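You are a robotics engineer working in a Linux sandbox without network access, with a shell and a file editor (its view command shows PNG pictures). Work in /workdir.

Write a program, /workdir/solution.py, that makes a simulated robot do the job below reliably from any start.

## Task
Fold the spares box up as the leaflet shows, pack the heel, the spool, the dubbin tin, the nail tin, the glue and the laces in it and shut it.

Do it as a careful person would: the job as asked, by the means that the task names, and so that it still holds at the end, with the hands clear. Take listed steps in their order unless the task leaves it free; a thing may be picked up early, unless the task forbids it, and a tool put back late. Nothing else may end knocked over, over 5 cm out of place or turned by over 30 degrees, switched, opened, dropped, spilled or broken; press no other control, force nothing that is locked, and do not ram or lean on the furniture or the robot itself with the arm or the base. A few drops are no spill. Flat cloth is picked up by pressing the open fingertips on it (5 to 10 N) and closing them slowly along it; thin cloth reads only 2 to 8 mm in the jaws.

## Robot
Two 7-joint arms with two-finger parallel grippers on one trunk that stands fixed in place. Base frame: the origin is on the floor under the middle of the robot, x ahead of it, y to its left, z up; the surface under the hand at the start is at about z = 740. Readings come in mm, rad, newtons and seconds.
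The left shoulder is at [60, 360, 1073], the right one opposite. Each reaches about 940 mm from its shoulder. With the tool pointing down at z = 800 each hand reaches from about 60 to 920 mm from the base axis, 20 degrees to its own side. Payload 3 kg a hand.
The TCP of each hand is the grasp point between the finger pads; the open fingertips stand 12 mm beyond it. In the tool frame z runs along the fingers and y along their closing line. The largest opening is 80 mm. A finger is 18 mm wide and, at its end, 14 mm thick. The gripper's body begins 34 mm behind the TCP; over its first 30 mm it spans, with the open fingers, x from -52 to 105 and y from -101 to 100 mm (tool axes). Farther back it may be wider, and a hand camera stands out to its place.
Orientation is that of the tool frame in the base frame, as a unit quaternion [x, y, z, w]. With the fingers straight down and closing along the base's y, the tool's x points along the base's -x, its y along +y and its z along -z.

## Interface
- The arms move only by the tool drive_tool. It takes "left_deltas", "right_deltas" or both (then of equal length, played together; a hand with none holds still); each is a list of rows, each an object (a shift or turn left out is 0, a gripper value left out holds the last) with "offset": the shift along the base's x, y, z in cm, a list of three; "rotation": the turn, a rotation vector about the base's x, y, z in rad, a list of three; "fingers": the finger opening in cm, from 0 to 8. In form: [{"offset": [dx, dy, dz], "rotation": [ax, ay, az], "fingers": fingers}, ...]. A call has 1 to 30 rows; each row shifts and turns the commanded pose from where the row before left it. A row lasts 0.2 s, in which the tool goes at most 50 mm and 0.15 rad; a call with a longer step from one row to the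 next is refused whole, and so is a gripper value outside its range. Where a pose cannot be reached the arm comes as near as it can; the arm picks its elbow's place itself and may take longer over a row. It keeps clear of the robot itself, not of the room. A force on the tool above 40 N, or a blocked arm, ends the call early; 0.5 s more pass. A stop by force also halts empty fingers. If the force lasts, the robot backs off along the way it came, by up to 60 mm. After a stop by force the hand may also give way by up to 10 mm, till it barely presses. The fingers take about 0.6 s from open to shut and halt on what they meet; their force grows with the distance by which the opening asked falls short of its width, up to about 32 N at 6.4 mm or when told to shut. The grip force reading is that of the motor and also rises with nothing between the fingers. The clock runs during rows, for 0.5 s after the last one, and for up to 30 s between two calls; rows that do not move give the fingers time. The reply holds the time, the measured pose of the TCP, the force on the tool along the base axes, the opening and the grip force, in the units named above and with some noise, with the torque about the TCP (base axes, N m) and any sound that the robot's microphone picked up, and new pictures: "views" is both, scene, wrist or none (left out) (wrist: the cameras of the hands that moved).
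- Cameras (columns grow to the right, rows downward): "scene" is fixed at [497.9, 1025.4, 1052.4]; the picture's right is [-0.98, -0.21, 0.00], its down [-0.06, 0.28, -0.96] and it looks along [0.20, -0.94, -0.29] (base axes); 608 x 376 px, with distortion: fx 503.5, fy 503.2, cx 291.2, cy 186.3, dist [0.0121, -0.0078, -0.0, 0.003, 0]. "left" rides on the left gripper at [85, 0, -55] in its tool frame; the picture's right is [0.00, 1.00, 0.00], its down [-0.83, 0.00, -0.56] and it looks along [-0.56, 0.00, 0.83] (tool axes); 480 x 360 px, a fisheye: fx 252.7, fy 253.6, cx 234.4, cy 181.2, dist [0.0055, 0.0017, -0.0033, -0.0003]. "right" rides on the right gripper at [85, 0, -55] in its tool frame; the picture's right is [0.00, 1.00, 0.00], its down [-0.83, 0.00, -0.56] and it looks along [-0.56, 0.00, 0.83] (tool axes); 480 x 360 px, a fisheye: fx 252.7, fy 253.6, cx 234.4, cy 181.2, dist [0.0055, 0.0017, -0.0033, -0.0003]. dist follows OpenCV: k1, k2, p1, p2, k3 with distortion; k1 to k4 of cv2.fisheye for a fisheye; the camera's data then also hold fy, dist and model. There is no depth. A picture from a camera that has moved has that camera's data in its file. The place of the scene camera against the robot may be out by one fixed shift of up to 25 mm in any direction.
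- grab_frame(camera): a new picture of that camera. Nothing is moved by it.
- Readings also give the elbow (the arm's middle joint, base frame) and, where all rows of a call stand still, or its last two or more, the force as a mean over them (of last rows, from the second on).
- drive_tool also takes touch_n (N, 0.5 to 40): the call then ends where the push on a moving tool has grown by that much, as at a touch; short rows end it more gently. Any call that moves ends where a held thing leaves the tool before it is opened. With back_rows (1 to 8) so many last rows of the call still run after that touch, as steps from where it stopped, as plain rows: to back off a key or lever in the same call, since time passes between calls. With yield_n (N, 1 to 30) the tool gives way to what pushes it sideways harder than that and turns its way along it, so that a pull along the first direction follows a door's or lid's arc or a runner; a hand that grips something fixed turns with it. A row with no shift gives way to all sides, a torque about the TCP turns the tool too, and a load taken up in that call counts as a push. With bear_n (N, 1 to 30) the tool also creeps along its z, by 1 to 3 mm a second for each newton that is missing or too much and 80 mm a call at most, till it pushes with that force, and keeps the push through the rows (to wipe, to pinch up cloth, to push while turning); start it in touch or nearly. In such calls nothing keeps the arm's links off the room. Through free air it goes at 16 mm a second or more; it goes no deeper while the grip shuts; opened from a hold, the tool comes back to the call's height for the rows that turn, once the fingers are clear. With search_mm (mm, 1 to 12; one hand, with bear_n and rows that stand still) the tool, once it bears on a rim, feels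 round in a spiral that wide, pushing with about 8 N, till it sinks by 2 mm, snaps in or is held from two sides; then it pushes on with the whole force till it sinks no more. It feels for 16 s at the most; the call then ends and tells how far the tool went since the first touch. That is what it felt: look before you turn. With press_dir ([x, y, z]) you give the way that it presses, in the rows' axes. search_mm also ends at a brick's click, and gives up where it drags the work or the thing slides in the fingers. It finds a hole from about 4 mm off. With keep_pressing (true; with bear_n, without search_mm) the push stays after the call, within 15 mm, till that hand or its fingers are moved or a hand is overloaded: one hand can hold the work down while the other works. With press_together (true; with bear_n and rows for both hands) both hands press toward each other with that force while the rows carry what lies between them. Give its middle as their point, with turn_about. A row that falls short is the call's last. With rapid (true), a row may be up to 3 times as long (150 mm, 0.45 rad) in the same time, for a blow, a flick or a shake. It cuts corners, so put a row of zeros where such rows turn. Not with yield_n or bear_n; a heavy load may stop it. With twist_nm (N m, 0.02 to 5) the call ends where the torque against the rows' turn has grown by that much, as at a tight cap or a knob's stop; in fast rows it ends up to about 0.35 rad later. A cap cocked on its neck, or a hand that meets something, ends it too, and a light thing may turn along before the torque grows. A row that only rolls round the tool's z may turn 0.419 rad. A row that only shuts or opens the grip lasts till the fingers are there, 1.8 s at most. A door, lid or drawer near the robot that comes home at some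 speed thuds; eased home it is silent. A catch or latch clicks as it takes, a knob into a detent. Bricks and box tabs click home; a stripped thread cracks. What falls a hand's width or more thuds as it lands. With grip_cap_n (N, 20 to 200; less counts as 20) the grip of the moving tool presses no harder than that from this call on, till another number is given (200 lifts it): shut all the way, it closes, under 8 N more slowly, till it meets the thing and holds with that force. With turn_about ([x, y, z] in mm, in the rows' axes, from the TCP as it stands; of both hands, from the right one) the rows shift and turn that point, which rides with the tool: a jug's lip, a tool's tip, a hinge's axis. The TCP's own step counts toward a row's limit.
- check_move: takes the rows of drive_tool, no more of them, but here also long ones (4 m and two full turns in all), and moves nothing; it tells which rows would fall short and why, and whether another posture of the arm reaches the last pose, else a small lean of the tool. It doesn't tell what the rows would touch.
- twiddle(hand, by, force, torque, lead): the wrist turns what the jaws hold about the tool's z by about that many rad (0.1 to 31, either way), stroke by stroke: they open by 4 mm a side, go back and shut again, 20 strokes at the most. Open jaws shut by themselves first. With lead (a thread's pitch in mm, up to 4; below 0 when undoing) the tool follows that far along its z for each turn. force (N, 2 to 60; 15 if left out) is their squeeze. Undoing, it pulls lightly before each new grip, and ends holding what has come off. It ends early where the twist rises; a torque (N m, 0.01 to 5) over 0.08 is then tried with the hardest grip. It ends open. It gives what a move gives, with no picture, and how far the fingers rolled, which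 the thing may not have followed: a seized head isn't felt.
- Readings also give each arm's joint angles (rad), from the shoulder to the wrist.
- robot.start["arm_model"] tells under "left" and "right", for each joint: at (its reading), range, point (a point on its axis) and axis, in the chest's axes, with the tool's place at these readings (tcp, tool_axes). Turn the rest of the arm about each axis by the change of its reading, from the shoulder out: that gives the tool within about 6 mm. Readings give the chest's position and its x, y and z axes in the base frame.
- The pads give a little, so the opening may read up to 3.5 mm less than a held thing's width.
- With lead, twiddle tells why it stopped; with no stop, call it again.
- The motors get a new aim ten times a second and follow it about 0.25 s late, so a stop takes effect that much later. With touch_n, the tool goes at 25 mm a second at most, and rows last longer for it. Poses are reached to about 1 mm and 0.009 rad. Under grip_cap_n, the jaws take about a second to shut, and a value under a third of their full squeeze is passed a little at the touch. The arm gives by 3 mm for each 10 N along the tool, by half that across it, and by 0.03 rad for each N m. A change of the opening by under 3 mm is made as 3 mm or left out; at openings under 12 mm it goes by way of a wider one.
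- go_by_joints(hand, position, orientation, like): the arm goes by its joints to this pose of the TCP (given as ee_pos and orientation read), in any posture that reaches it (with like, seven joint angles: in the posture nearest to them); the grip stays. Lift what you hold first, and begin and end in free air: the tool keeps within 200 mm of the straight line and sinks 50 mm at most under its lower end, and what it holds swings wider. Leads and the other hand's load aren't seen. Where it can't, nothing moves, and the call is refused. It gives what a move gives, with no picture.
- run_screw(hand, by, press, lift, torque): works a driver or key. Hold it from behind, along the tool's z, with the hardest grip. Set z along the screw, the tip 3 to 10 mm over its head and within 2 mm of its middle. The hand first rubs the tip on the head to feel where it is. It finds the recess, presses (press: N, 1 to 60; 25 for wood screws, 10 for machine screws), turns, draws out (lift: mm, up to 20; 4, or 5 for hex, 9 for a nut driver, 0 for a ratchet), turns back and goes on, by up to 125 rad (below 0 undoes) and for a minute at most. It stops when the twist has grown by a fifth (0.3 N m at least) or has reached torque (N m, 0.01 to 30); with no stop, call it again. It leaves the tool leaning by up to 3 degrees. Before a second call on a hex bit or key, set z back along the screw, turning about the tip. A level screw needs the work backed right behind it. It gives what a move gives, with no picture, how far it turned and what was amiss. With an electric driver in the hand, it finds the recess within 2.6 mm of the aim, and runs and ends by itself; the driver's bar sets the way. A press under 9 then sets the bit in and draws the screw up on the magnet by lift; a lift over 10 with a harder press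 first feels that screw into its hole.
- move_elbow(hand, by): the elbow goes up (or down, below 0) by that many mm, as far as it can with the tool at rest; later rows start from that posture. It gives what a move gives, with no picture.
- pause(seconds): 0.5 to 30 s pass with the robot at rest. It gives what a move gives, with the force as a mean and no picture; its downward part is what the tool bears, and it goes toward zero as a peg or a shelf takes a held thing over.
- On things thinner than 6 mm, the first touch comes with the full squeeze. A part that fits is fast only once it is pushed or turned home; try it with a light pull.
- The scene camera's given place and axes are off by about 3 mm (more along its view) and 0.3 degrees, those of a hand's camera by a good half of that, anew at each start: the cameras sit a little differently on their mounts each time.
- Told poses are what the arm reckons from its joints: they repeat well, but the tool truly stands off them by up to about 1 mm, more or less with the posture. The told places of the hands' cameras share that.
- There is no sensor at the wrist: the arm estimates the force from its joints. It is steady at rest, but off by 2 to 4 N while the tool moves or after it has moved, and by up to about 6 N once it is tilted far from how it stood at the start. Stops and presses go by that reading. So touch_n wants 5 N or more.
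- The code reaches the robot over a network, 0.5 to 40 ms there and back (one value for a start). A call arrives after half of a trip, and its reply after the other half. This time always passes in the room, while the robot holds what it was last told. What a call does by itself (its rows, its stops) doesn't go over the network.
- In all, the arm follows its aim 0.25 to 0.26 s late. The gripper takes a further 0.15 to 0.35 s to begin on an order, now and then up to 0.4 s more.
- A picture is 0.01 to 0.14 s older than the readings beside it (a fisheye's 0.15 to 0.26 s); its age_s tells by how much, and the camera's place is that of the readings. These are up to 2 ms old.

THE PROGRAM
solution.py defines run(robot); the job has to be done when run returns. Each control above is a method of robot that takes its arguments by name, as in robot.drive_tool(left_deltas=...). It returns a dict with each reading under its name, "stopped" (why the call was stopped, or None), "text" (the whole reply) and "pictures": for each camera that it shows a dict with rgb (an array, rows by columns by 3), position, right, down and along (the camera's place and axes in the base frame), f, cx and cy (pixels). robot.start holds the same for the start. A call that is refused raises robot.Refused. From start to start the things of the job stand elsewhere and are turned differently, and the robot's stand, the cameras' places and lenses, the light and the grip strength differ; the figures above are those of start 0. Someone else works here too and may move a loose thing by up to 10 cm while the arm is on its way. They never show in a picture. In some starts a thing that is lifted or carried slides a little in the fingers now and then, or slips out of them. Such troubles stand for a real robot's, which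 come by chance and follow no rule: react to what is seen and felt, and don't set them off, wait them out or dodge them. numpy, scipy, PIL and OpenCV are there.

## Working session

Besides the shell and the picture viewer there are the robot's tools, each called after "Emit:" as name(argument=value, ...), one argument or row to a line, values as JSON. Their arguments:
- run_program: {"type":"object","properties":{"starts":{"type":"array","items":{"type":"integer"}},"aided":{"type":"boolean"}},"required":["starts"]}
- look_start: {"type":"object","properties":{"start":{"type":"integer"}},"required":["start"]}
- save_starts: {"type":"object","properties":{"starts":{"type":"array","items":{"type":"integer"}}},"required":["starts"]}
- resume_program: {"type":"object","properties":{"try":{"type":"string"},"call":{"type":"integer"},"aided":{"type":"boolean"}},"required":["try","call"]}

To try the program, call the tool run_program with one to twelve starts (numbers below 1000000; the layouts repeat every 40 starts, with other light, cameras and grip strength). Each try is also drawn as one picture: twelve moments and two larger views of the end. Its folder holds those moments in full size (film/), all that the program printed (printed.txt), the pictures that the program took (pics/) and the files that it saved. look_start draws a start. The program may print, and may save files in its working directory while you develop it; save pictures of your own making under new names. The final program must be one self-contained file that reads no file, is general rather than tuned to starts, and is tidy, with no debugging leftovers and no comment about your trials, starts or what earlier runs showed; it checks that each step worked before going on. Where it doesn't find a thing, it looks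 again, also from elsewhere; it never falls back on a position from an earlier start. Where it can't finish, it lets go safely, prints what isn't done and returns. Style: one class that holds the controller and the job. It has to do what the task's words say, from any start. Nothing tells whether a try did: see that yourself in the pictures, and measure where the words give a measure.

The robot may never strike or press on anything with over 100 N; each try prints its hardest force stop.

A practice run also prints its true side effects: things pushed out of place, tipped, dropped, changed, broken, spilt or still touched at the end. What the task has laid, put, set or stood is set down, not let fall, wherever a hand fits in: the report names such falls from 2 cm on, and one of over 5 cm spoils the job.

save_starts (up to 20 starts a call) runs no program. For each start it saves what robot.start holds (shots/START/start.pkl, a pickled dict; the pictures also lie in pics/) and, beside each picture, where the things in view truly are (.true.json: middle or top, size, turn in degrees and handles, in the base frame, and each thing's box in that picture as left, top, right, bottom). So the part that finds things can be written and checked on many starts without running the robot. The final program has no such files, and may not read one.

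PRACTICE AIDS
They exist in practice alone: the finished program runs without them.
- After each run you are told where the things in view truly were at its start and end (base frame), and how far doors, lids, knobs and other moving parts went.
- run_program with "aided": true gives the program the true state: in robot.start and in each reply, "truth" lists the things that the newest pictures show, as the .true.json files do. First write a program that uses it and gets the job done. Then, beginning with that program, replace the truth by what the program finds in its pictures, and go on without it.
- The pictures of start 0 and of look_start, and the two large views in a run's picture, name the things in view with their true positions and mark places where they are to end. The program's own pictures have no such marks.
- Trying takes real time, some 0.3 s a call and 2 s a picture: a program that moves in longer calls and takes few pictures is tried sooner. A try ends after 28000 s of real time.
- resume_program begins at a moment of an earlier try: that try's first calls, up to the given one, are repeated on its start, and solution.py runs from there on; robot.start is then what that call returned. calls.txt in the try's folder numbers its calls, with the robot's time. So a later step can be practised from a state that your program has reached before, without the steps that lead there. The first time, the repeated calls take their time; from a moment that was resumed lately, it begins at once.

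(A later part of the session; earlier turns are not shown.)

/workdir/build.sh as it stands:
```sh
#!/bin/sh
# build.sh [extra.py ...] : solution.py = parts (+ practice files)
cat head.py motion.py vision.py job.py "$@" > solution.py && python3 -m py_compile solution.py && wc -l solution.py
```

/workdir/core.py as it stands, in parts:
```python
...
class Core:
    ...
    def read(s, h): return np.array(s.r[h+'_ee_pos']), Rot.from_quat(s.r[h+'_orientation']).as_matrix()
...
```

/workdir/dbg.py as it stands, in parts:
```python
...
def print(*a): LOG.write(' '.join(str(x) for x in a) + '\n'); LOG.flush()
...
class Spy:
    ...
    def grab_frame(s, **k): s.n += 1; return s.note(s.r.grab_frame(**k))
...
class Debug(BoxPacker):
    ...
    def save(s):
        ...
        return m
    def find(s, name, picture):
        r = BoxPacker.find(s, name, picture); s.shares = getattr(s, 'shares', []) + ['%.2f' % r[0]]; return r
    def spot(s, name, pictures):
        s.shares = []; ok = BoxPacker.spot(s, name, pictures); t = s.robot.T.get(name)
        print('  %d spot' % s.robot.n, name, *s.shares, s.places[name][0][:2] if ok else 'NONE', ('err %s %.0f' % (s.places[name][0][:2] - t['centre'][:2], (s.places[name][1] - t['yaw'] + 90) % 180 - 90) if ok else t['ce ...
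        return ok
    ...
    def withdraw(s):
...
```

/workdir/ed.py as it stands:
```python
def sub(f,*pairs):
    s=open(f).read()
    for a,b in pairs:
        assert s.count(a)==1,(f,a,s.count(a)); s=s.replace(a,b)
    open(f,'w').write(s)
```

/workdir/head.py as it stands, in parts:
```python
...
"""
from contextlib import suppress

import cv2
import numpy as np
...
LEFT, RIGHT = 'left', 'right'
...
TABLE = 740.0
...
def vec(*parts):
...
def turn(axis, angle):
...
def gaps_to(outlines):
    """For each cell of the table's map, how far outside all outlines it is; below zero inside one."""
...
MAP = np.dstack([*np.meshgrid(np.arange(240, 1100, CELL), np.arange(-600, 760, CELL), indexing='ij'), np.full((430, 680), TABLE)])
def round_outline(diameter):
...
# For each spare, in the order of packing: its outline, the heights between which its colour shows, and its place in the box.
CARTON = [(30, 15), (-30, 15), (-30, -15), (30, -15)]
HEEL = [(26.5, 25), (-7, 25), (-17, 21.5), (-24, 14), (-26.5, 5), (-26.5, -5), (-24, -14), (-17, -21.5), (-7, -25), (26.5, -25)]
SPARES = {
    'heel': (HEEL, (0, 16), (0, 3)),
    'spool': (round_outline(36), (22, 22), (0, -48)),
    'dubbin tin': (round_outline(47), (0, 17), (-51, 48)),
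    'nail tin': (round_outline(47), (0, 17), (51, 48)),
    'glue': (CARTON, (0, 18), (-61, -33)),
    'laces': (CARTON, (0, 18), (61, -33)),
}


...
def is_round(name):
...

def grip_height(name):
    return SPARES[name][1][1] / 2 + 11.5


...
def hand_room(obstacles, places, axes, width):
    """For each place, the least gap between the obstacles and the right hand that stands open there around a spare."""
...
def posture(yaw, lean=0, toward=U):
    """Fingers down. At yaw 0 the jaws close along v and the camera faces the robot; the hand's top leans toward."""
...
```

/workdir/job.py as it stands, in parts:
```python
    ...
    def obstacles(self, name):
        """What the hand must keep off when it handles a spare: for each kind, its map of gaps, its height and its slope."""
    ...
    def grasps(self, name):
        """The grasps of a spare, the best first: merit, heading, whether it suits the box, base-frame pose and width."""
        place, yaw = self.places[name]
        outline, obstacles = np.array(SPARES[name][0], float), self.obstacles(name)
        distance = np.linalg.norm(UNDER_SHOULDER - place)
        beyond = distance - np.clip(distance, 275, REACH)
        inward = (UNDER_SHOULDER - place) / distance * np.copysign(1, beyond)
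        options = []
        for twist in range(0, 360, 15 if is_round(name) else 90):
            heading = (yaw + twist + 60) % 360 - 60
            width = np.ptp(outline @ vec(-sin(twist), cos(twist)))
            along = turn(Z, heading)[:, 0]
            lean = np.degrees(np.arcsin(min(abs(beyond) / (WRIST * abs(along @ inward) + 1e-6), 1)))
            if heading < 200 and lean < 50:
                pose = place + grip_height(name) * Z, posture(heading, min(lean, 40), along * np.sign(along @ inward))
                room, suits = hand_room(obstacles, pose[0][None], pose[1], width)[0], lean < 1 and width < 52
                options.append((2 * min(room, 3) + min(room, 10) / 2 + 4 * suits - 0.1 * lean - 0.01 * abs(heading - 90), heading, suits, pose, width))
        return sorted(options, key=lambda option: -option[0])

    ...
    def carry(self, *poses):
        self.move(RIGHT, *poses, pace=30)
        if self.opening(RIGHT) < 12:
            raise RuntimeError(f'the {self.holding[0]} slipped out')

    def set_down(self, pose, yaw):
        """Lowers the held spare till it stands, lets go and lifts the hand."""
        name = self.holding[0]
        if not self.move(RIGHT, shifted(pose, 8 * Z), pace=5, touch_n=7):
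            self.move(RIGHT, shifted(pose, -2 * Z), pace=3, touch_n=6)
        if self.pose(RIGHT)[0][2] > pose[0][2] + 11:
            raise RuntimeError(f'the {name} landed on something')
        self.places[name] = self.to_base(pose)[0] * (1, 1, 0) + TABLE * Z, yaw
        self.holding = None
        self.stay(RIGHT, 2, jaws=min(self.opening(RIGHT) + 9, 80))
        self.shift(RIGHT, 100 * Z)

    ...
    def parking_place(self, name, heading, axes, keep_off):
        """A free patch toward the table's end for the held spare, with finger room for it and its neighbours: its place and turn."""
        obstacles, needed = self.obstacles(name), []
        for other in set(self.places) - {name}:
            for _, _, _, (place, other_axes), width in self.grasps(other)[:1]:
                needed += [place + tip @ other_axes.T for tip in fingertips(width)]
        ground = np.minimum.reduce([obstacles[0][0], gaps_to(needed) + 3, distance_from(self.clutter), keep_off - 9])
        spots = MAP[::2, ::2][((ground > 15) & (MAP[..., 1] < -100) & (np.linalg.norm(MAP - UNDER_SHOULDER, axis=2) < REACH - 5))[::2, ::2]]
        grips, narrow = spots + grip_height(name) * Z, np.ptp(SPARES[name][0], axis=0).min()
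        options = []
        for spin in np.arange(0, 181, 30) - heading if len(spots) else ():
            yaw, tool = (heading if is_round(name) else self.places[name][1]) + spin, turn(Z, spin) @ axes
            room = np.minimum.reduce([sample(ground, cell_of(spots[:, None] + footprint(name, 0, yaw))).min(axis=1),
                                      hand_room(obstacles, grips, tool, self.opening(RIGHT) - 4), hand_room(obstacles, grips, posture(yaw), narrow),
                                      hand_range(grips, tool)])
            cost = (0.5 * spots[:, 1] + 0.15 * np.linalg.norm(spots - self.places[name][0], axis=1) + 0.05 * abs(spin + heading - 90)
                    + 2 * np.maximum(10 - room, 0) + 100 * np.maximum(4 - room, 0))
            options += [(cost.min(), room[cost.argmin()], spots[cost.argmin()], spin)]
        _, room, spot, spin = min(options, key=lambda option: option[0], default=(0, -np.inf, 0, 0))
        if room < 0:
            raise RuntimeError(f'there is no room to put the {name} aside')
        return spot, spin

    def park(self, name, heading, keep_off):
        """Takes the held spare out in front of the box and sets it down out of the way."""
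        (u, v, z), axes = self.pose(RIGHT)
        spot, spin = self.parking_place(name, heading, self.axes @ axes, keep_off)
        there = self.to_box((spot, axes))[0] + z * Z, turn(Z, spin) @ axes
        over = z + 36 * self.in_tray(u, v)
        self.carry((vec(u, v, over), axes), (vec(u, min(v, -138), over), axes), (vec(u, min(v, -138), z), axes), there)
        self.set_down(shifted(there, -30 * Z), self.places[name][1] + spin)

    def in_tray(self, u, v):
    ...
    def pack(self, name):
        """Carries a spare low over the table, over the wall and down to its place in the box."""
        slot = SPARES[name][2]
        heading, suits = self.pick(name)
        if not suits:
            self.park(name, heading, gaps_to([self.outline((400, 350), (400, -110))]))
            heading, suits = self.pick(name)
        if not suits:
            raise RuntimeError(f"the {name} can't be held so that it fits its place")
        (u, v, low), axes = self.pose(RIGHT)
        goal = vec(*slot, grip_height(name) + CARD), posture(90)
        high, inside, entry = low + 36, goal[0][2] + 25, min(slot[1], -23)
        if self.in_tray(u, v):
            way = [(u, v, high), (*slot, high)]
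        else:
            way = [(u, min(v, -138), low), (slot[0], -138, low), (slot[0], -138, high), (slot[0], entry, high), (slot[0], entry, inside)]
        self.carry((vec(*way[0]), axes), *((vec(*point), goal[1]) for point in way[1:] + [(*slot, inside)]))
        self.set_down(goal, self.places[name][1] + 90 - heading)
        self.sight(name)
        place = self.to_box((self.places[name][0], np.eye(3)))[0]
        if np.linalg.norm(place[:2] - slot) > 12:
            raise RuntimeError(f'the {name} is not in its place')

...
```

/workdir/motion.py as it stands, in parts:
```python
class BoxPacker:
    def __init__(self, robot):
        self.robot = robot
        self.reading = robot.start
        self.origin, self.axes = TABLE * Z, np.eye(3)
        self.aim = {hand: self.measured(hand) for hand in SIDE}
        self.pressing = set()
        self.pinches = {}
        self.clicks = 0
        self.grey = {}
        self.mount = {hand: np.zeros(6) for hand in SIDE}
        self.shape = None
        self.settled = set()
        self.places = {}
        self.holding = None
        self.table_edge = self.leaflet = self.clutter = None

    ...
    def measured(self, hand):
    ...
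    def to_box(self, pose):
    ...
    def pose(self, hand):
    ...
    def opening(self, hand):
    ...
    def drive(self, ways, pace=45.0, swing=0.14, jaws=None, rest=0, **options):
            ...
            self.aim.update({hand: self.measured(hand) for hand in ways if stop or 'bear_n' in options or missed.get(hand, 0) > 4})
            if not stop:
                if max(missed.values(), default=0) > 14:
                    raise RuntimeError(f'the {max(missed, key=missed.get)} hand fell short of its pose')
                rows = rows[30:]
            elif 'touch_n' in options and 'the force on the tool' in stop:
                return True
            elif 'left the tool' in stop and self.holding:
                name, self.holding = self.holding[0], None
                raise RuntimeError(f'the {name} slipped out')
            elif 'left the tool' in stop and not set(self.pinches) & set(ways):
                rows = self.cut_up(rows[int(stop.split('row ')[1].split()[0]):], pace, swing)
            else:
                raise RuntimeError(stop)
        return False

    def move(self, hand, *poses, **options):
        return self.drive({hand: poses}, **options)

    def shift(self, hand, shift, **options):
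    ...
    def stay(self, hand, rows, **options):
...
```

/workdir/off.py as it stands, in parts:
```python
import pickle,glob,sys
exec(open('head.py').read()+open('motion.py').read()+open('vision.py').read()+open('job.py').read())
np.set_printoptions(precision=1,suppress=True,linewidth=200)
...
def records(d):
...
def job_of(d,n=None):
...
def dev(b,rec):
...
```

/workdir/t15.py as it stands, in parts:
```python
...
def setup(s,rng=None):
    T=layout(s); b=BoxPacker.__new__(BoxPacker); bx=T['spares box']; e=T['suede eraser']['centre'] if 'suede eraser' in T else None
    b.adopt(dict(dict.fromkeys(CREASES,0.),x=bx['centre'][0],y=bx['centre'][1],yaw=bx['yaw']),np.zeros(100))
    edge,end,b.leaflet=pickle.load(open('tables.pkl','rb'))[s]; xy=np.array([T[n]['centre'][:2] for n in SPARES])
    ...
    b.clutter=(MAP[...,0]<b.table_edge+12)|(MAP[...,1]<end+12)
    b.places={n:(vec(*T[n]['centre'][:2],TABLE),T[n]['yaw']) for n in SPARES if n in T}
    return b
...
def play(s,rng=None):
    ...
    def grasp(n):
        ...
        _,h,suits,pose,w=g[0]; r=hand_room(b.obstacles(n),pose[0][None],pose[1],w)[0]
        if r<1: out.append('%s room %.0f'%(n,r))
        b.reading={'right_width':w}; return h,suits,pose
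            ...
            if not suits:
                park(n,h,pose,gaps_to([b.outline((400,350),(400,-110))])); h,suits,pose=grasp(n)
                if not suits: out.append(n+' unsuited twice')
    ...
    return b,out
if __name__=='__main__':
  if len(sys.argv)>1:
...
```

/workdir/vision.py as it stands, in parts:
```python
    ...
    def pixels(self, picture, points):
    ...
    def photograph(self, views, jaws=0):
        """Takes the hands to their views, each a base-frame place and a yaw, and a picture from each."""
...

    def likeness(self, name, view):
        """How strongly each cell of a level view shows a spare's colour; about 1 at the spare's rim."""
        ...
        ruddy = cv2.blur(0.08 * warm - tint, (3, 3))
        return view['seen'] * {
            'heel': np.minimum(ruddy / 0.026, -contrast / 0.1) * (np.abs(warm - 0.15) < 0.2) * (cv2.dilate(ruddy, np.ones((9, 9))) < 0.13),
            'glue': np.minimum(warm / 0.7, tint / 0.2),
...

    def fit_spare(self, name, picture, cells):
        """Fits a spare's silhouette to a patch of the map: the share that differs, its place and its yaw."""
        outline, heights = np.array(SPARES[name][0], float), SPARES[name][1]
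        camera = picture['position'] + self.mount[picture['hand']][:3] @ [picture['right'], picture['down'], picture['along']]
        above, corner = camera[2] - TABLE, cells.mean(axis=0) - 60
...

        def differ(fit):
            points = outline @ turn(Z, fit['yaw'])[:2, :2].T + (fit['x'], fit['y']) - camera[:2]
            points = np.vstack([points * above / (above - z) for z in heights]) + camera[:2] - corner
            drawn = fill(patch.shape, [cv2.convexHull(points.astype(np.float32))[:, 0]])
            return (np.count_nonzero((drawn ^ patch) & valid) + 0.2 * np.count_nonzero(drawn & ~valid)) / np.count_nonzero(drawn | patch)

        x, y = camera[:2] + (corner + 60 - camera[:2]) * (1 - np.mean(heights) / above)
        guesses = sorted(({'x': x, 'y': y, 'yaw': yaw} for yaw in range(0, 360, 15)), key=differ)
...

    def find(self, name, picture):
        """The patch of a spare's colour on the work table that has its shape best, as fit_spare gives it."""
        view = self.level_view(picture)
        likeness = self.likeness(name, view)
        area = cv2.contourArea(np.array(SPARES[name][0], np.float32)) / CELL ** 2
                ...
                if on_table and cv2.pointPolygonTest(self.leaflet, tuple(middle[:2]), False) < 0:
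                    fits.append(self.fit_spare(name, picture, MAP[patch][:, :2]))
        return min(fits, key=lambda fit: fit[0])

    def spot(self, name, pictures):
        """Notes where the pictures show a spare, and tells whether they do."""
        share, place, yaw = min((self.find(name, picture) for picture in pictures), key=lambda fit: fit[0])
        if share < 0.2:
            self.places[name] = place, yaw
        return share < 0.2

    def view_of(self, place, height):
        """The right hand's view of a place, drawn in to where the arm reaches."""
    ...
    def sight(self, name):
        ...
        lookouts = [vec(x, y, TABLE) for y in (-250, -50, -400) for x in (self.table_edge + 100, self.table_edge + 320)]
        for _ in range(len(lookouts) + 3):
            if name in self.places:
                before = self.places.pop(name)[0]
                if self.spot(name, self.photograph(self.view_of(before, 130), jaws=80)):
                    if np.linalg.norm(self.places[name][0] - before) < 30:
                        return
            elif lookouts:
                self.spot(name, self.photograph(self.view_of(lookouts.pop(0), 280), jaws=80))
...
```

```bash
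cd /workdir; d=$(ls -d runs/0*_start201 | tail -1); cat $d/log.txt | cut -c1-220; grep "lower_lid\|shut\|tuck" $d/trace.txt | cut -c1-130
```

```text
3 814s box 631 3 0.1 err -0.3 0.3 0.1 n178 m0.32 FW=90(90) WT=88(85) IW=91(94) BW=41 L=4(6) Fl=60(57) NW=95(95) NS=89(89) NFE=90 NBE=93 FW=95(95) FS=89 FFE=90 FBE=93
STEP shut the lid 3
before box ([632.0, 2.0, 741.0], 0.0) FW=90 WT=85 IW=94 BW=91 L=60 Fl=56 NW=95 NS=89 NBE=94 FW=95 FS=89? FBE=95?
    l [-0.7 69.6 69.2] F[-1.  1.  1.] w73.8 | r [  -0.3 -134.5   78.9] F[-0.  2. -4.] w60.1
tuck 28 118 -> True box ([632.0, 3.0, 741.0], 0.0) FW=90 WT=85 IW=94 BW=87 L=88 Fl=91 NW=94 NS=89 NBE=89 FW=94 FS=89 FBE=95?
    l [ 0.3 64.  54.2] F[-2. -0.  5.] w71.2 | r [  -0.4 -127.3   87.8] F[ 0.  4. -1.] w60.1
33 867s box 633 4 0.3 err 0.9 -0.1 0.3 n316 m0.31 FW=90(90) WT=88(85) IW=91(94) BW=89(88) L=93(94) Fl=86(86) NW=95(94) NS=89(89) NFE=90 NBE=93 FW=95 FS=89(89) FFE=90 FBE=93
end box ([632.0, 4.0, 741.0], 0.0) FW=90 WT=85 IW=94 BW=88 L=94 Fl=86 NW=94 NS=89 NBE=89? FW=94? FS=89 FBE=95?
    l [-31.  300.3 270.4] F[ 0. -0.  0.] w80.0 | r [ -34.8 -200.7  231.1] F[ 1.  1. -2.] w80.0
4 817 lower_lid:1225 r [   0.5 -140.2   78.4] F[-2.  1. -2.] w60.1  
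5 818 lower_lid:1226 r [  1.3 -89.9  78.1] F[ 0.  1. -3.] w60.1  
6 820 lower_lid:1227 r [  1.3 -90.4  70.5] F[-1.  2. -2.] w60.1 stopped in row 5 (right hand): the force on the tool changed 
7 821 lower_lid:1228 r [  3.6 -90.4  69.6] F[-2.  0. 18.] w60.1  
8 824 lower_lid:1237 l [ -0.4 323.  109.2] F[-1. -2. -1.] w0.0  
9 830 lower_lid:1238 l [ -0.6  31.8 183. ] F[-1.  1.  1.] w0.0  
10 831 lower_lid:1238 l [ -1.2   7.9 166.7] F[-1.  1.  0.] w0.0  
11 838 lower_lid:1239 l [-1.1 82.  72. ] F[-1.  1.  2.] w79.8  
12 840 lower_lid:1239 l [-0.8 69.6 69.6] F[ 1. -1.  3.] w74.0  
13 840 lower_lid:1241 r [  0.9 -90.   70.3] F[-2.  2. -2.] w60.1  
14 842 lower_lid:1242 r [  -0.7 -135.2   79. ] F[-0.  1. -5.] w60.1  
15 842 shut:1257 l [-0.7 69.6 69.2] F[-1.  1.  1.] w73.8  
19 844 tuck_flap:1247 r [  -0.5 -100.9  141.9] F[ 2. -0. -2.] w60.1  
20 851 tuck_flap:1249 l [-0.2 66.6 59.7] F[-0.  2.  4.] w74.0 | r [ -0.4 -85.9  78.1] F[ 1. -2. -3.] w60.1  
21 852 tuck_flap:1249 l [-0.3 66.  58.2] F[-1.  1.  3.] w74.0 | r [ -0.4 -88.5  77.4] F[ 1. -2. -2.] w60.1  
22 853 tuck_flap:1250 r [  -0.3 -127.2   87.6] F[ 0.  4. -1.] w60.1  
23 855 tuck_flap:1251 l [ 0.3 64.  54.2] F[-2. -0.  5.] w71.2  
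27 858 shut:1259 l [ 0.1 63.5 48.8] F[-1. -0.  5.] w71.2  
28 860 shut:1261 l [-0.5 71.6 51.3] F[-1. -1.  1.] w71.0  
29 861 shut:1262 l [-0.4 81.9 71.8] F[-2. -2. -0.] w71.0  
30 863 shut:1263 l [ -1.1 181.8 211.2] F[-0. -0. -1.] w71.0  
```

```bash
cd /workdir
cat > t21.py <<'E'
exec(open('off.py').read())
tiles=[]
for d,name,n0,n1 in (('runs/075_start83','spool',373,429),('runs/075_start92','spool',426,482),('runs/075_start98','spool',373,386),('runs/075_start103','dubbin tin',425,472),('runs/075_start92','nail tin',522,569)):
    b=job_of(d,n0+8); row=[]
    for rec in records(d):
        if n0<rec[0]<n1 and rec[1]=='right' and name in rec[4]:
            p=dev(b,rec); c=np.array(rec[4][name]['centre']); px=b.pixels(p,c[None])[0].round().astype(int)
            if rec[4][name]['n']==rec[0] and 30<px[0]<450 and 30<px[1]<330 and len(row)<5:
                t=cv2.resize(p['rgb'][px[1]-30:px[1]+30,px[0]-30:px[0]+30],None,fx=4,fy=4,interpolation=cv2.INTER_CUBIC); row.append(np.clip(t*1.8,0,255).astype(np.uint8)); print(d,rec[0],(p['position']-c).round())
    tiles.append(np.hstack(row+[np.zeros((240,240,3),np.uint8)]*(5-len(row))))
cv2.imwrite('/tmp/a.png',np.vstack(tiles)[...,::-1])
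E
python3 t21.py
```

```text
runs/075_start83 376 [   1. -221.  264.]
runs/075_start83 378 [ 178. -278.  164.]
runs/075_start83 380 [ -62. -273.  313.]
runs/075_start83 382 [ 158. -273.  314.]
runs/075_start83 384 [  81. -278.  164.]
runs/075_start92 429 [ -32. -224.  264.]
runs/075_start92 435 [ -34. -275.  314.]
runs/075_start92 437 [ 176. -277.  314.]
runs/075_start92 439 [-33. -76. 314.]
runs/075_start92 441 [ 128. -100.  314.]
runs/075_start98 376 [  -0. -220.  265.]
runs/075_start98 380 [ -35. -271.  314.]
runs/075_start103 428 [  52. -225.  259.]
runs/075_start103 430 [ 106. -224.  159.]
runs/075_start103 432 [  18. -275.  309.]
runs/075_start103 434 [ 238. -275.  309.]
runs/075_start103 436 [ 18. -75. 309.]
runs/075_start92 525 [ -83. -226.  259.]
runs/075_start92 527 [  57. -327.  159.]
runs/075_start92 529 [ -84. -277.  308.]
runs/075_start92 531 [ 125. -279.  308.]
runs/075_start92 533 [-84. -78. 309.]
```

View /tmp/a.png

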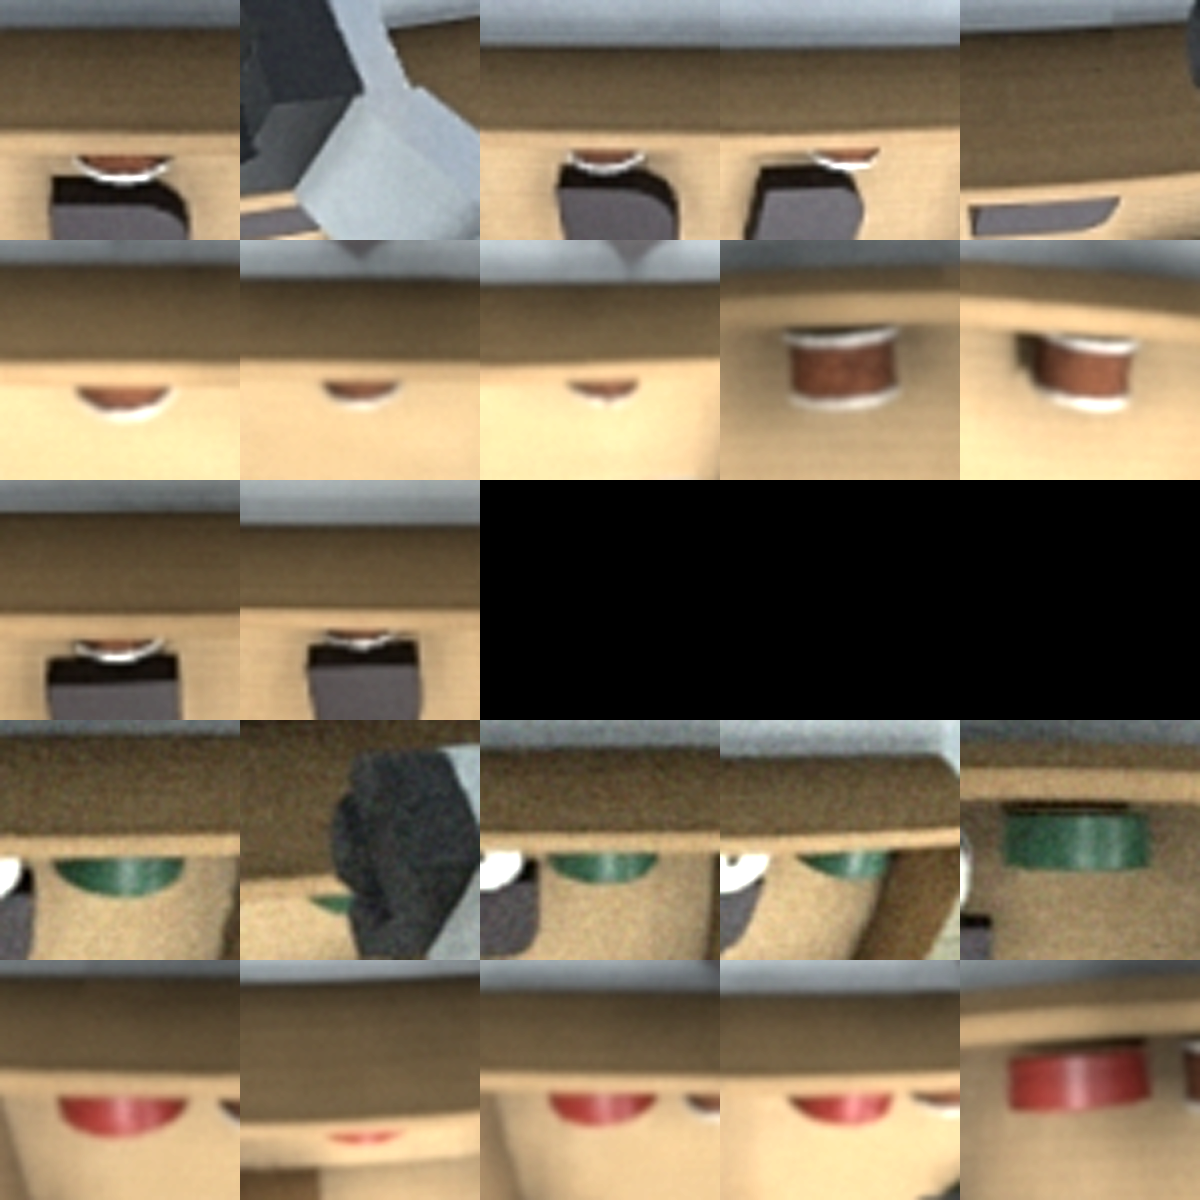

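```bash
cd /workdir && python3 - <<'E'
from ed import sub
sub('head.py',
("CARTON = [(30, 15), (-30, 15), (-30, -15), (30, -15)]","CARTON = [(15, 30), (-15, 30), (-15, -30), (15, -30)]"),
("""(HEEL, (0, 16), (0, 3)),""","""(HEEL, (0, 16), (-18, 54)),"""),
("""(22, 22), (0, -48)),""","""(22, 22), (48, 52)),"""),
("""(0, 17), (-51, 48)),""","""(0, 17), (-44, -3)),"""),
("""(0, 17), (51, 48)),""","""(0, 17), (44, -3)),"""),
("""(0, 18), (-61, -33)),""","""(0, 18), (-44, -49)),"""),
("""(0, 18), (61, -33)),
}
""","""(0, 18), (44, -49)),
}
THREAD = round_outline(31), (2.5, 19.5)


def coloured_part(name, upended):
    \"\"\"The corners of what shows of a spare that lies flat, or that has tumbled about its y onto its edge.\"\"\"
    outline, heights = THREAD if upended and name == 'spool' else SPARES[name][:2]
    corners = np.array([(x, y, z) for x, y in outline for z in heights], float)
    return corners[:, ::-1] + (-np.mean(heights), 0, SPARES[name][0][0][0]) if upended else corners
"""),
("""def grip_height(name):
    return SPARES[name][1][1] / 2 + 11.5
""","""def grip_height(name, upended=False):
    return coloured_part(name, upended)[:, 2].mean() + 6 if upended else SPARES[name][1][1] / 2 + 11.5
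"""))
sub('motion.py',
("""        self.places = {}
""","""        self.places = {}
        self.fallen, self.upended = set(), set()
"""),
("""                name, self.holding = self.holding[0], None
                raise RuntimeError(f'the {name} slipped out')
""","""                raise RuntimeError(self.note_slip())
"""),
("""    def move(self, hand, *poses, **options):
""","""    def note_slip(self):
        \"\"\"Takes the held spare to have fallen under the hand, and says so.\"\"\"
        name, self.holding = self.holding[0], None
        self.places[name] = self.measured(RIGHT)[0] * (1, 1, 0) + TABLE * Z, 0
        self.fallen.add(name)
        return f'the {name} slipped out'

    def move(self, hand, *poses, **options):
"""))
sub('vision.py',
("def likeness(self, name, view):","def likeness(self, name, upended, view):"),
("""        return view['seen'] * {
""","""        if name == 'spool' and upended:
            return view['seen'] * ruddy / 0.065 * (warm > 0.4) * (cv2.dilate(ruddy, np.ones((9, 9))) < 0.23)
        return view['seen'] * {
"""),
("""    def fit_spare(self, name, picture, cells):
        \"\"\"Fits a spare's silhouette to a patch of the map: the share that differs, its place and its yaw.\"\"\"
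        outline, heights = np.array(SPARES[name][0], float), SPARES[name][1]
""","""    def fit_spare(self, name, upended, picture, cells):
        \"\"\"Fits a spare's silhouette to a patch of the map: the share that differs, its place and its yaw.\"\"\"
        body = coloured_part(name, upended)
"""),
("""            points = outline @ turn(Z, fit['yaw'])[:2, :2].T + (fit['x'], fit['y']) - camera[:2]
            points = np.vstack([points * above / (above - z) for z in heights]) + camera[:2] - corner
""","""            points = body[:, :2] @ turn(Z, fit['yaw'])[:2, :2].T + (fit['x'], fit['y']) - camera[:2]
            points = points * above / (above - body[:, 2:]) + camera[:2] - corner
"""),
("(1 - np.mean(heights) / above)","(1 - body[:, 2].mean() / above)"),
("""    def find(self, name, picture):""","""    def find(self, name, upended, picture):"""),
("likeness = self.likeness(name, view)","likeness = self.likeness(name, upended, view)"),
("self.fit_spare(name, picture, MAP[patch][:, :2])","self.fit_spare(name, upended, picture, MAP[patch][:, :2])"),
("""        \"\"\"Notes where the pictures show a spare, and tells whether they do.\"\"\"
        share, place, yaw = min((self.find(name, picture) for picture in pictures), key=lambda fit: fit[0])
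        if share < 0.2:
            self.places[name] = place, yaw
""","""        \"\"\"Notes where and how the pictures show a spare, and tells whether they do. One that fell may stand on edge.\"\"\"
        fits = [(*self.find(name, upended, picture), upended) for upended in {False, name in self.fallen} for picture in pictures]
        share, place, yaw, upended = min(fits, key=lambda fit: fit[0] + 0.02 * fit[3])
        if share < 0.2:
            self.places[name] = place, yaw
            (self.upended.add if upended else self.upended.discard)(name)
"""),
("""        for _ in range(len(lookouts) + 3):
            if name in self.places:
                before = self.places.pop(name)[0]
                if self.spot(name, self.photograph(self.view_of(before, 130), jaws=80)):
                    if np.linalg.norm(self.places[name][0] - before) < 30:
                        return
""","""        for _ in range(len(lookouts) + 4):
            if name in self.places:
                before = self.places.pop(name)[0]
                u, v, _ = self.to_box((before, self.axes))[0]
                # From further ahead the camera sees behind the tray's front wall.
                views = [self.view_of(before + ahead * V, 130) for ahead in ((45, 0) if self.in_tray(u, v) and v < -20 else (0, 70))]
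                if any(self.spot(name, self.photograph(view, jaws=80)) for view in views):
                    if np.linalg.norm(self.places[name][0] - before) < (10 if name in self.fallen else 30):
                        return
"""))
sub('job.py',
("""        options = []
        for twist in range(0, 360, 15 if is_round(name) else 90):
""","""        upended, options = name in self.upended, []
        for twist, aside in product((0, 180), (0, -5, 5)) if upended else product(range(0, 360, 15 if is_round(name) else 90), [0]):
"""),
("""                pose = place + grip_height(name) * Z, posture(heading, min(lean, 40), along * np.sign(along @ inward))
                room, suits = hand_room(obstacles, pose[0][None], pose[1], width)[0], lean < 1 and width < 52
                options.append((2 * min(room, 3) + min(room, 10) / 2 + 4 * suits - 0.1 * lean - 0.01 * abs(heading - 90), heading, suits, pose, width))
""","""                pose = place + aside * along + grip_height(name, upended) * Z, posture(heading, min(lean, 40), along * np.sign(along @ inward))
                room = hand_room(obstacles, pose[0][None], pose[1], width)[0]
                suits = lean < 1 and not upended and (is_round(name) or twist % 180 == 0)
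                merit = 2 * min(room, 3) + min(room, 10) / 2 + 4 * suits - 0.1 * lean - 0.2 * abs(aside) - 0.01 * abs(heading - 90)
                options.append((merit, heading, suits, pose, width))
"""),
("""            raise RuntimeError(f'the {self.holding[0]} slipped out')""","""            raise RuntimeError(self.note_slip())"""),
("""        self.holding = None
        self.stay(RIGHT, 2, jaws=min""","""        self.holding = None
        self.stay(RIGHT, 2, jaws=min"""),
("grips, narrow = spots + grip_height(name) * Z, np.ptp(SPARES[name][0], axis=0).min()","grips, width = spots + grip_height(name) * Z, np.ptp(SPARES[name][0], axis=0)[1]"),
("posture(yaw), narrow)","posture(yaw), width)"),
("""        \"\"\"Takes the held spare out in front of the box and sets it down out of the way.\"\"\"
        (u, v, z), axes = self.pose(RIGHT)
        spot, spin = self.parking_place(name, heading, self.axes @ axes, keep_off)
        there = self.to_box((spot, axes))[0] + z * Z, turn(Z, spin) @ axes
""","""        \"\"\"Takes the held spare out in front of the box and sets it down out of the way, tipped over if it stood on edge.\"\"\"
        (u, v, z), axes = self.pose(RIGHT)
        tipped = axes @ turn(V, 45 * (name in self.upended))
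        spot, spin = self.parking_place(name, heading, self.axes @ tipped, keep_off)
        there = self.to_box((spot, axes))[0] + z * Z, turn(Z, spin) @ tipped
"""),
("""        self.set_down(goal, self.places[name][1] + 90 - heading)
""","""        self.set_down(goal, self.places[name][1] + 90 - heading)
        self.fallen.discard(name)
"""))
sub('head.py',("from contextlib import suppress\n","from contextlib import suppress\nfrom itertools import product\n"))
sub('dbg.py',("""    def find(s, name, picture):
        r = BoxPacker.find(s, name, picture); s.shares = getattr(s, 'shares', []) + ['%.2f' % r[0]]; return r""","""    def find(s, name, upended, picture):
        r = BoxPacker.find(s, name, upended, picture); s.shares = getattr(s, 'shares', []) + ['%s%.2f' % ('^' * upended, r[0])]; return r"""),
("(s.places[name][1] - t['yaw'] + 90) % 180 - 90) if ok else t['centre']) if t else '')","(s.places[name][1] - t['yaw'] + 45) % 90 - 45) if ok else t['centre']) if t else '', 'z%.0f' % (t['centre'][2] - 740) if t and name in s.fallen else '', 'UP' * (name in s.upended))"))
sub('t15.py',("b.places={n:(vec(*T[n]['centre'][:2],TABLE),T[n]['yaw'])","b.upended=set(); b.places={n:(vec(*T[n]['centre'][:2],TABLE),T[n]['yaw']+90*(n in ('glue','laces')))"),
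("                park(n,h,pose,gaps_to([b.outline((400,350),(400,-110))])); h,suits,pose=grasp(n)","                out.append('repark '+n); park(n,h,pose,gaps_to([b.outline((400,350),(400,-110))])); h,suits,pose=grasp(n)"))
E
python3 - <<'E'
exec(open('off.py').read())
for n in SPARES: c=coloured_part(n,True); print(n,c.min(0),c.max(0),grip_height(n,True),grip_height(n))
E
time python3 t15.py
```

```text
heel [ -8. -25.   0.] [ 8. 25. 53.] 22.9 19.5
spool [ -8.5 -15.3   2.5] [ 8.5 15.3 33.5] 24.0 22.5
dubbin tin [ -8.5 -23.1   0. ] [ 8.5 23.1 47. ] 29.499999999999996 20.0
nail tin [ -8.5 -23.1   0. ] [ 8.5 23.1 47. ] 29.499999999999996 20.0
glue [ -9. -30.   0.] [ 9. 30. 30.] 21.0 20.5
laces [ -9. -30.   0.] [ 9. 30. 30.] 21.0 20.5
0 [['repark heel'], ['repark heel'], ['repark heel'], ['repark heel']] 5s
5 [['repark spool', 'repark glue'], ['repark spool', 'repark glue'], ['repark spool', 'repark glue'], ['repark spool']] 6s
6 [['repark heel'], ['repark heel'], ['repark heel'], ['repark heel']] 6s
7 [['repark spool'], ['repark spool'], ['repark spool', 'repark laces'], ['repark spool']] 5s
10 [['repark heel'], ['repark heel'], ['repark heel'], ['repark heel']] 5s
11 [['repark heel'], ['repark heel'], ['repark heel'], ['repark heel']] 5s
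12 [['repark laces'], ['repark laces'], [], ['repark laces']] 5s
13 [['repark glue'], ['repark glue'], ['repark glue'], ['repark glue']] 4s
15 [['repark heel'], ['repark heel'], ['repark heel'], ['repark heel']] 5s
16 [['repark heel'], ['repark heel'], ['repark heel'], ['repark heel']] 7s
17 [['repark glue'], ['repark glue'], ['repark glue'], ['repark glue']] 6s
19 [['repark glue'], ['repark glue'], [], ['repark glue']] 5s
20 [['repark nail tin'], ['repark nail tin'], ['repark nail tin'], ['repark nail tin']] 4s
21 [['repark dubbin tin'], ['repark dubbin tin'], ['repark dubbin tin'], ['repark dubbin tin']] 6s
23 [['repark heel', 'repark nail tin'], ['repark heel', 'repark nail tin'], ['repark heel', 'repark nail tin'], ['repark heel', 'repark nail tin']] 6s
24 [['repark heel', 'repark nail tin'], ['repark heel', 'repark nail tin'], ['repark heel', 'repark nail tin'], ['repark heel', 'repark nail tin']] 6s
26 [['repark heel'], ['repark heel'], ['repark heel'], ['repark heel']] 6s
27 [['repark laces'], ['laces room -21', 'repark laces'], ['repark laces'], ['repark laces']] 7s
29 [['repark laces'], ['repark laces'], [], ['repark laces']] 5s
32 [[], [], [], ['repark glue']] 4s
34 [['repark laces'], [], ['repark laces'], ['repark laces']] 5s
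35 [['repark glue'], ['repark glue'], ['repark glue'], ['repark glue']] 6s
37 [['repark nail tin', 'repark glue'], ['repark nail tin', 'repark glue'], ['repark nail tin', 'repark glue'], ['repark nail tin', 'repark glue']] 5s
real	3m11.464s
user	3m12.515s
sys	0m3.679s
```

```bash
cd /workdir && python3 - <<'E'
from ed import sub
sub('head.py',
("""def coloured_part(name, upended):""","""def half_size(name):
    return np.max(SPARES[name][0], axis=0)


def coloured_part(name, upended):"""),
("0, SPARES[name][0][0][0]) if upended","0, half_size(name)[0]) if upended"),
("return coloured_part(name, upended)[:, 2].mean() + 6 if upended","return half_size(name)[0] + 6 if upended"))
sub('job.py',("np.ptp(SPARES[name][0], axis=0)[1]","2 * half_size(name)[1]"))
E
cat > t22.py <<'E'
src=open('t15.py').read().split("if __name__")[0].replace("if r<1: out.append('%s room %.0f'%(n,r))","if r<1: print(n,b.places[n],b.origin,b.leaflet,[(round(m,1),round(h),s,round(hand_room(b.obstacles(n),p[0][None],p[1],w)[0]),np.degrees(np.arccos(-p[1][2,2])).round()) for m,h,s,p,w in g],[round(hand_room([o],pose[0][None],pose[1],w)[0]) for o in b.obstacles(n)])")
exec(src)
print(play(27,np.random.default_rng(271))[1])
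E
python3 t22.py
cat > x3.py <<'E'

class Dropper(Debug):
    def carry(s, *poses):
        name = s.holding[0]
        if sys._getframe(1).f_code.co_name == 'pack' and name not in s.dropped and len(poses) == 6:
            s.dropped.add(name)
            v = s.rng.uniform(-105, -58); (u, _, high), axes = poses[3]; held = s.holding
            s.move(RIGHT, *poses[:3], (vec(u, v - 4, high), axes), pace=30)
            s.holding = None
            s.move(RIGHT, (vec(u, v + 16, high), axes, s.opening(RIGHT) + 12), pace=12, rest=3)
            s.holding = held; why = s.note_slip()
            s.shift(RIGHT, 60 * Z, rest=3); s.robot.grab_frame(camera='right'); s.robot.grab_frame(camera='scene'); t = s.robot.T[name]
            print('DROP', s.robot.n, name, 'at %.0f %.0f ->' % (u, v), s.to_box((np.array(t['centre']), np.eye(3)))[0], t['yaw'], '' if t['n'] >= s.robot.n - 1 else 'UNSEEN')
            s.save()
            raise RuntimeError(why)
        return Debug.carry(s, *poses)
    def persist(s, action, tries=6):
        try: return Debug.persist(s, action, 4)
        except RuntimeError as e: print('GAVE UP', s.robot.n, e); s.withdraw()
def run(robot):
    spy = Spy(robot); job = spy.job = Dropper(spy); job.dropped = set(); job.rng = np.random.default_rng(int(robot.start['pictures']['left']['rgb'].sum()))
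    try: job.run()
    except Exception: print(traceback.format_exc())
    print('END %.0fs cpu %.0fs' % (job.reading['time_s'], time.process_time()))
E
./build.sh dbg.py x3.py
```

```text
laces (array([849.3, -91.4, 740. ]), 192.0) [483.   0. 740.] [[ 740.1  410.9]
 [ 799.9  -14.9]
 [1097.    26.8]
 [1037.2  452.7]] [(np.float64(-55.1), 12, np.False_, -21, np.float64(14.0)), (np.float64(-55.3), 192, np.False_, -21, np.float64(14.0))] [34, -21, 34, 34]
['repark laces']
1459 solution.py
```

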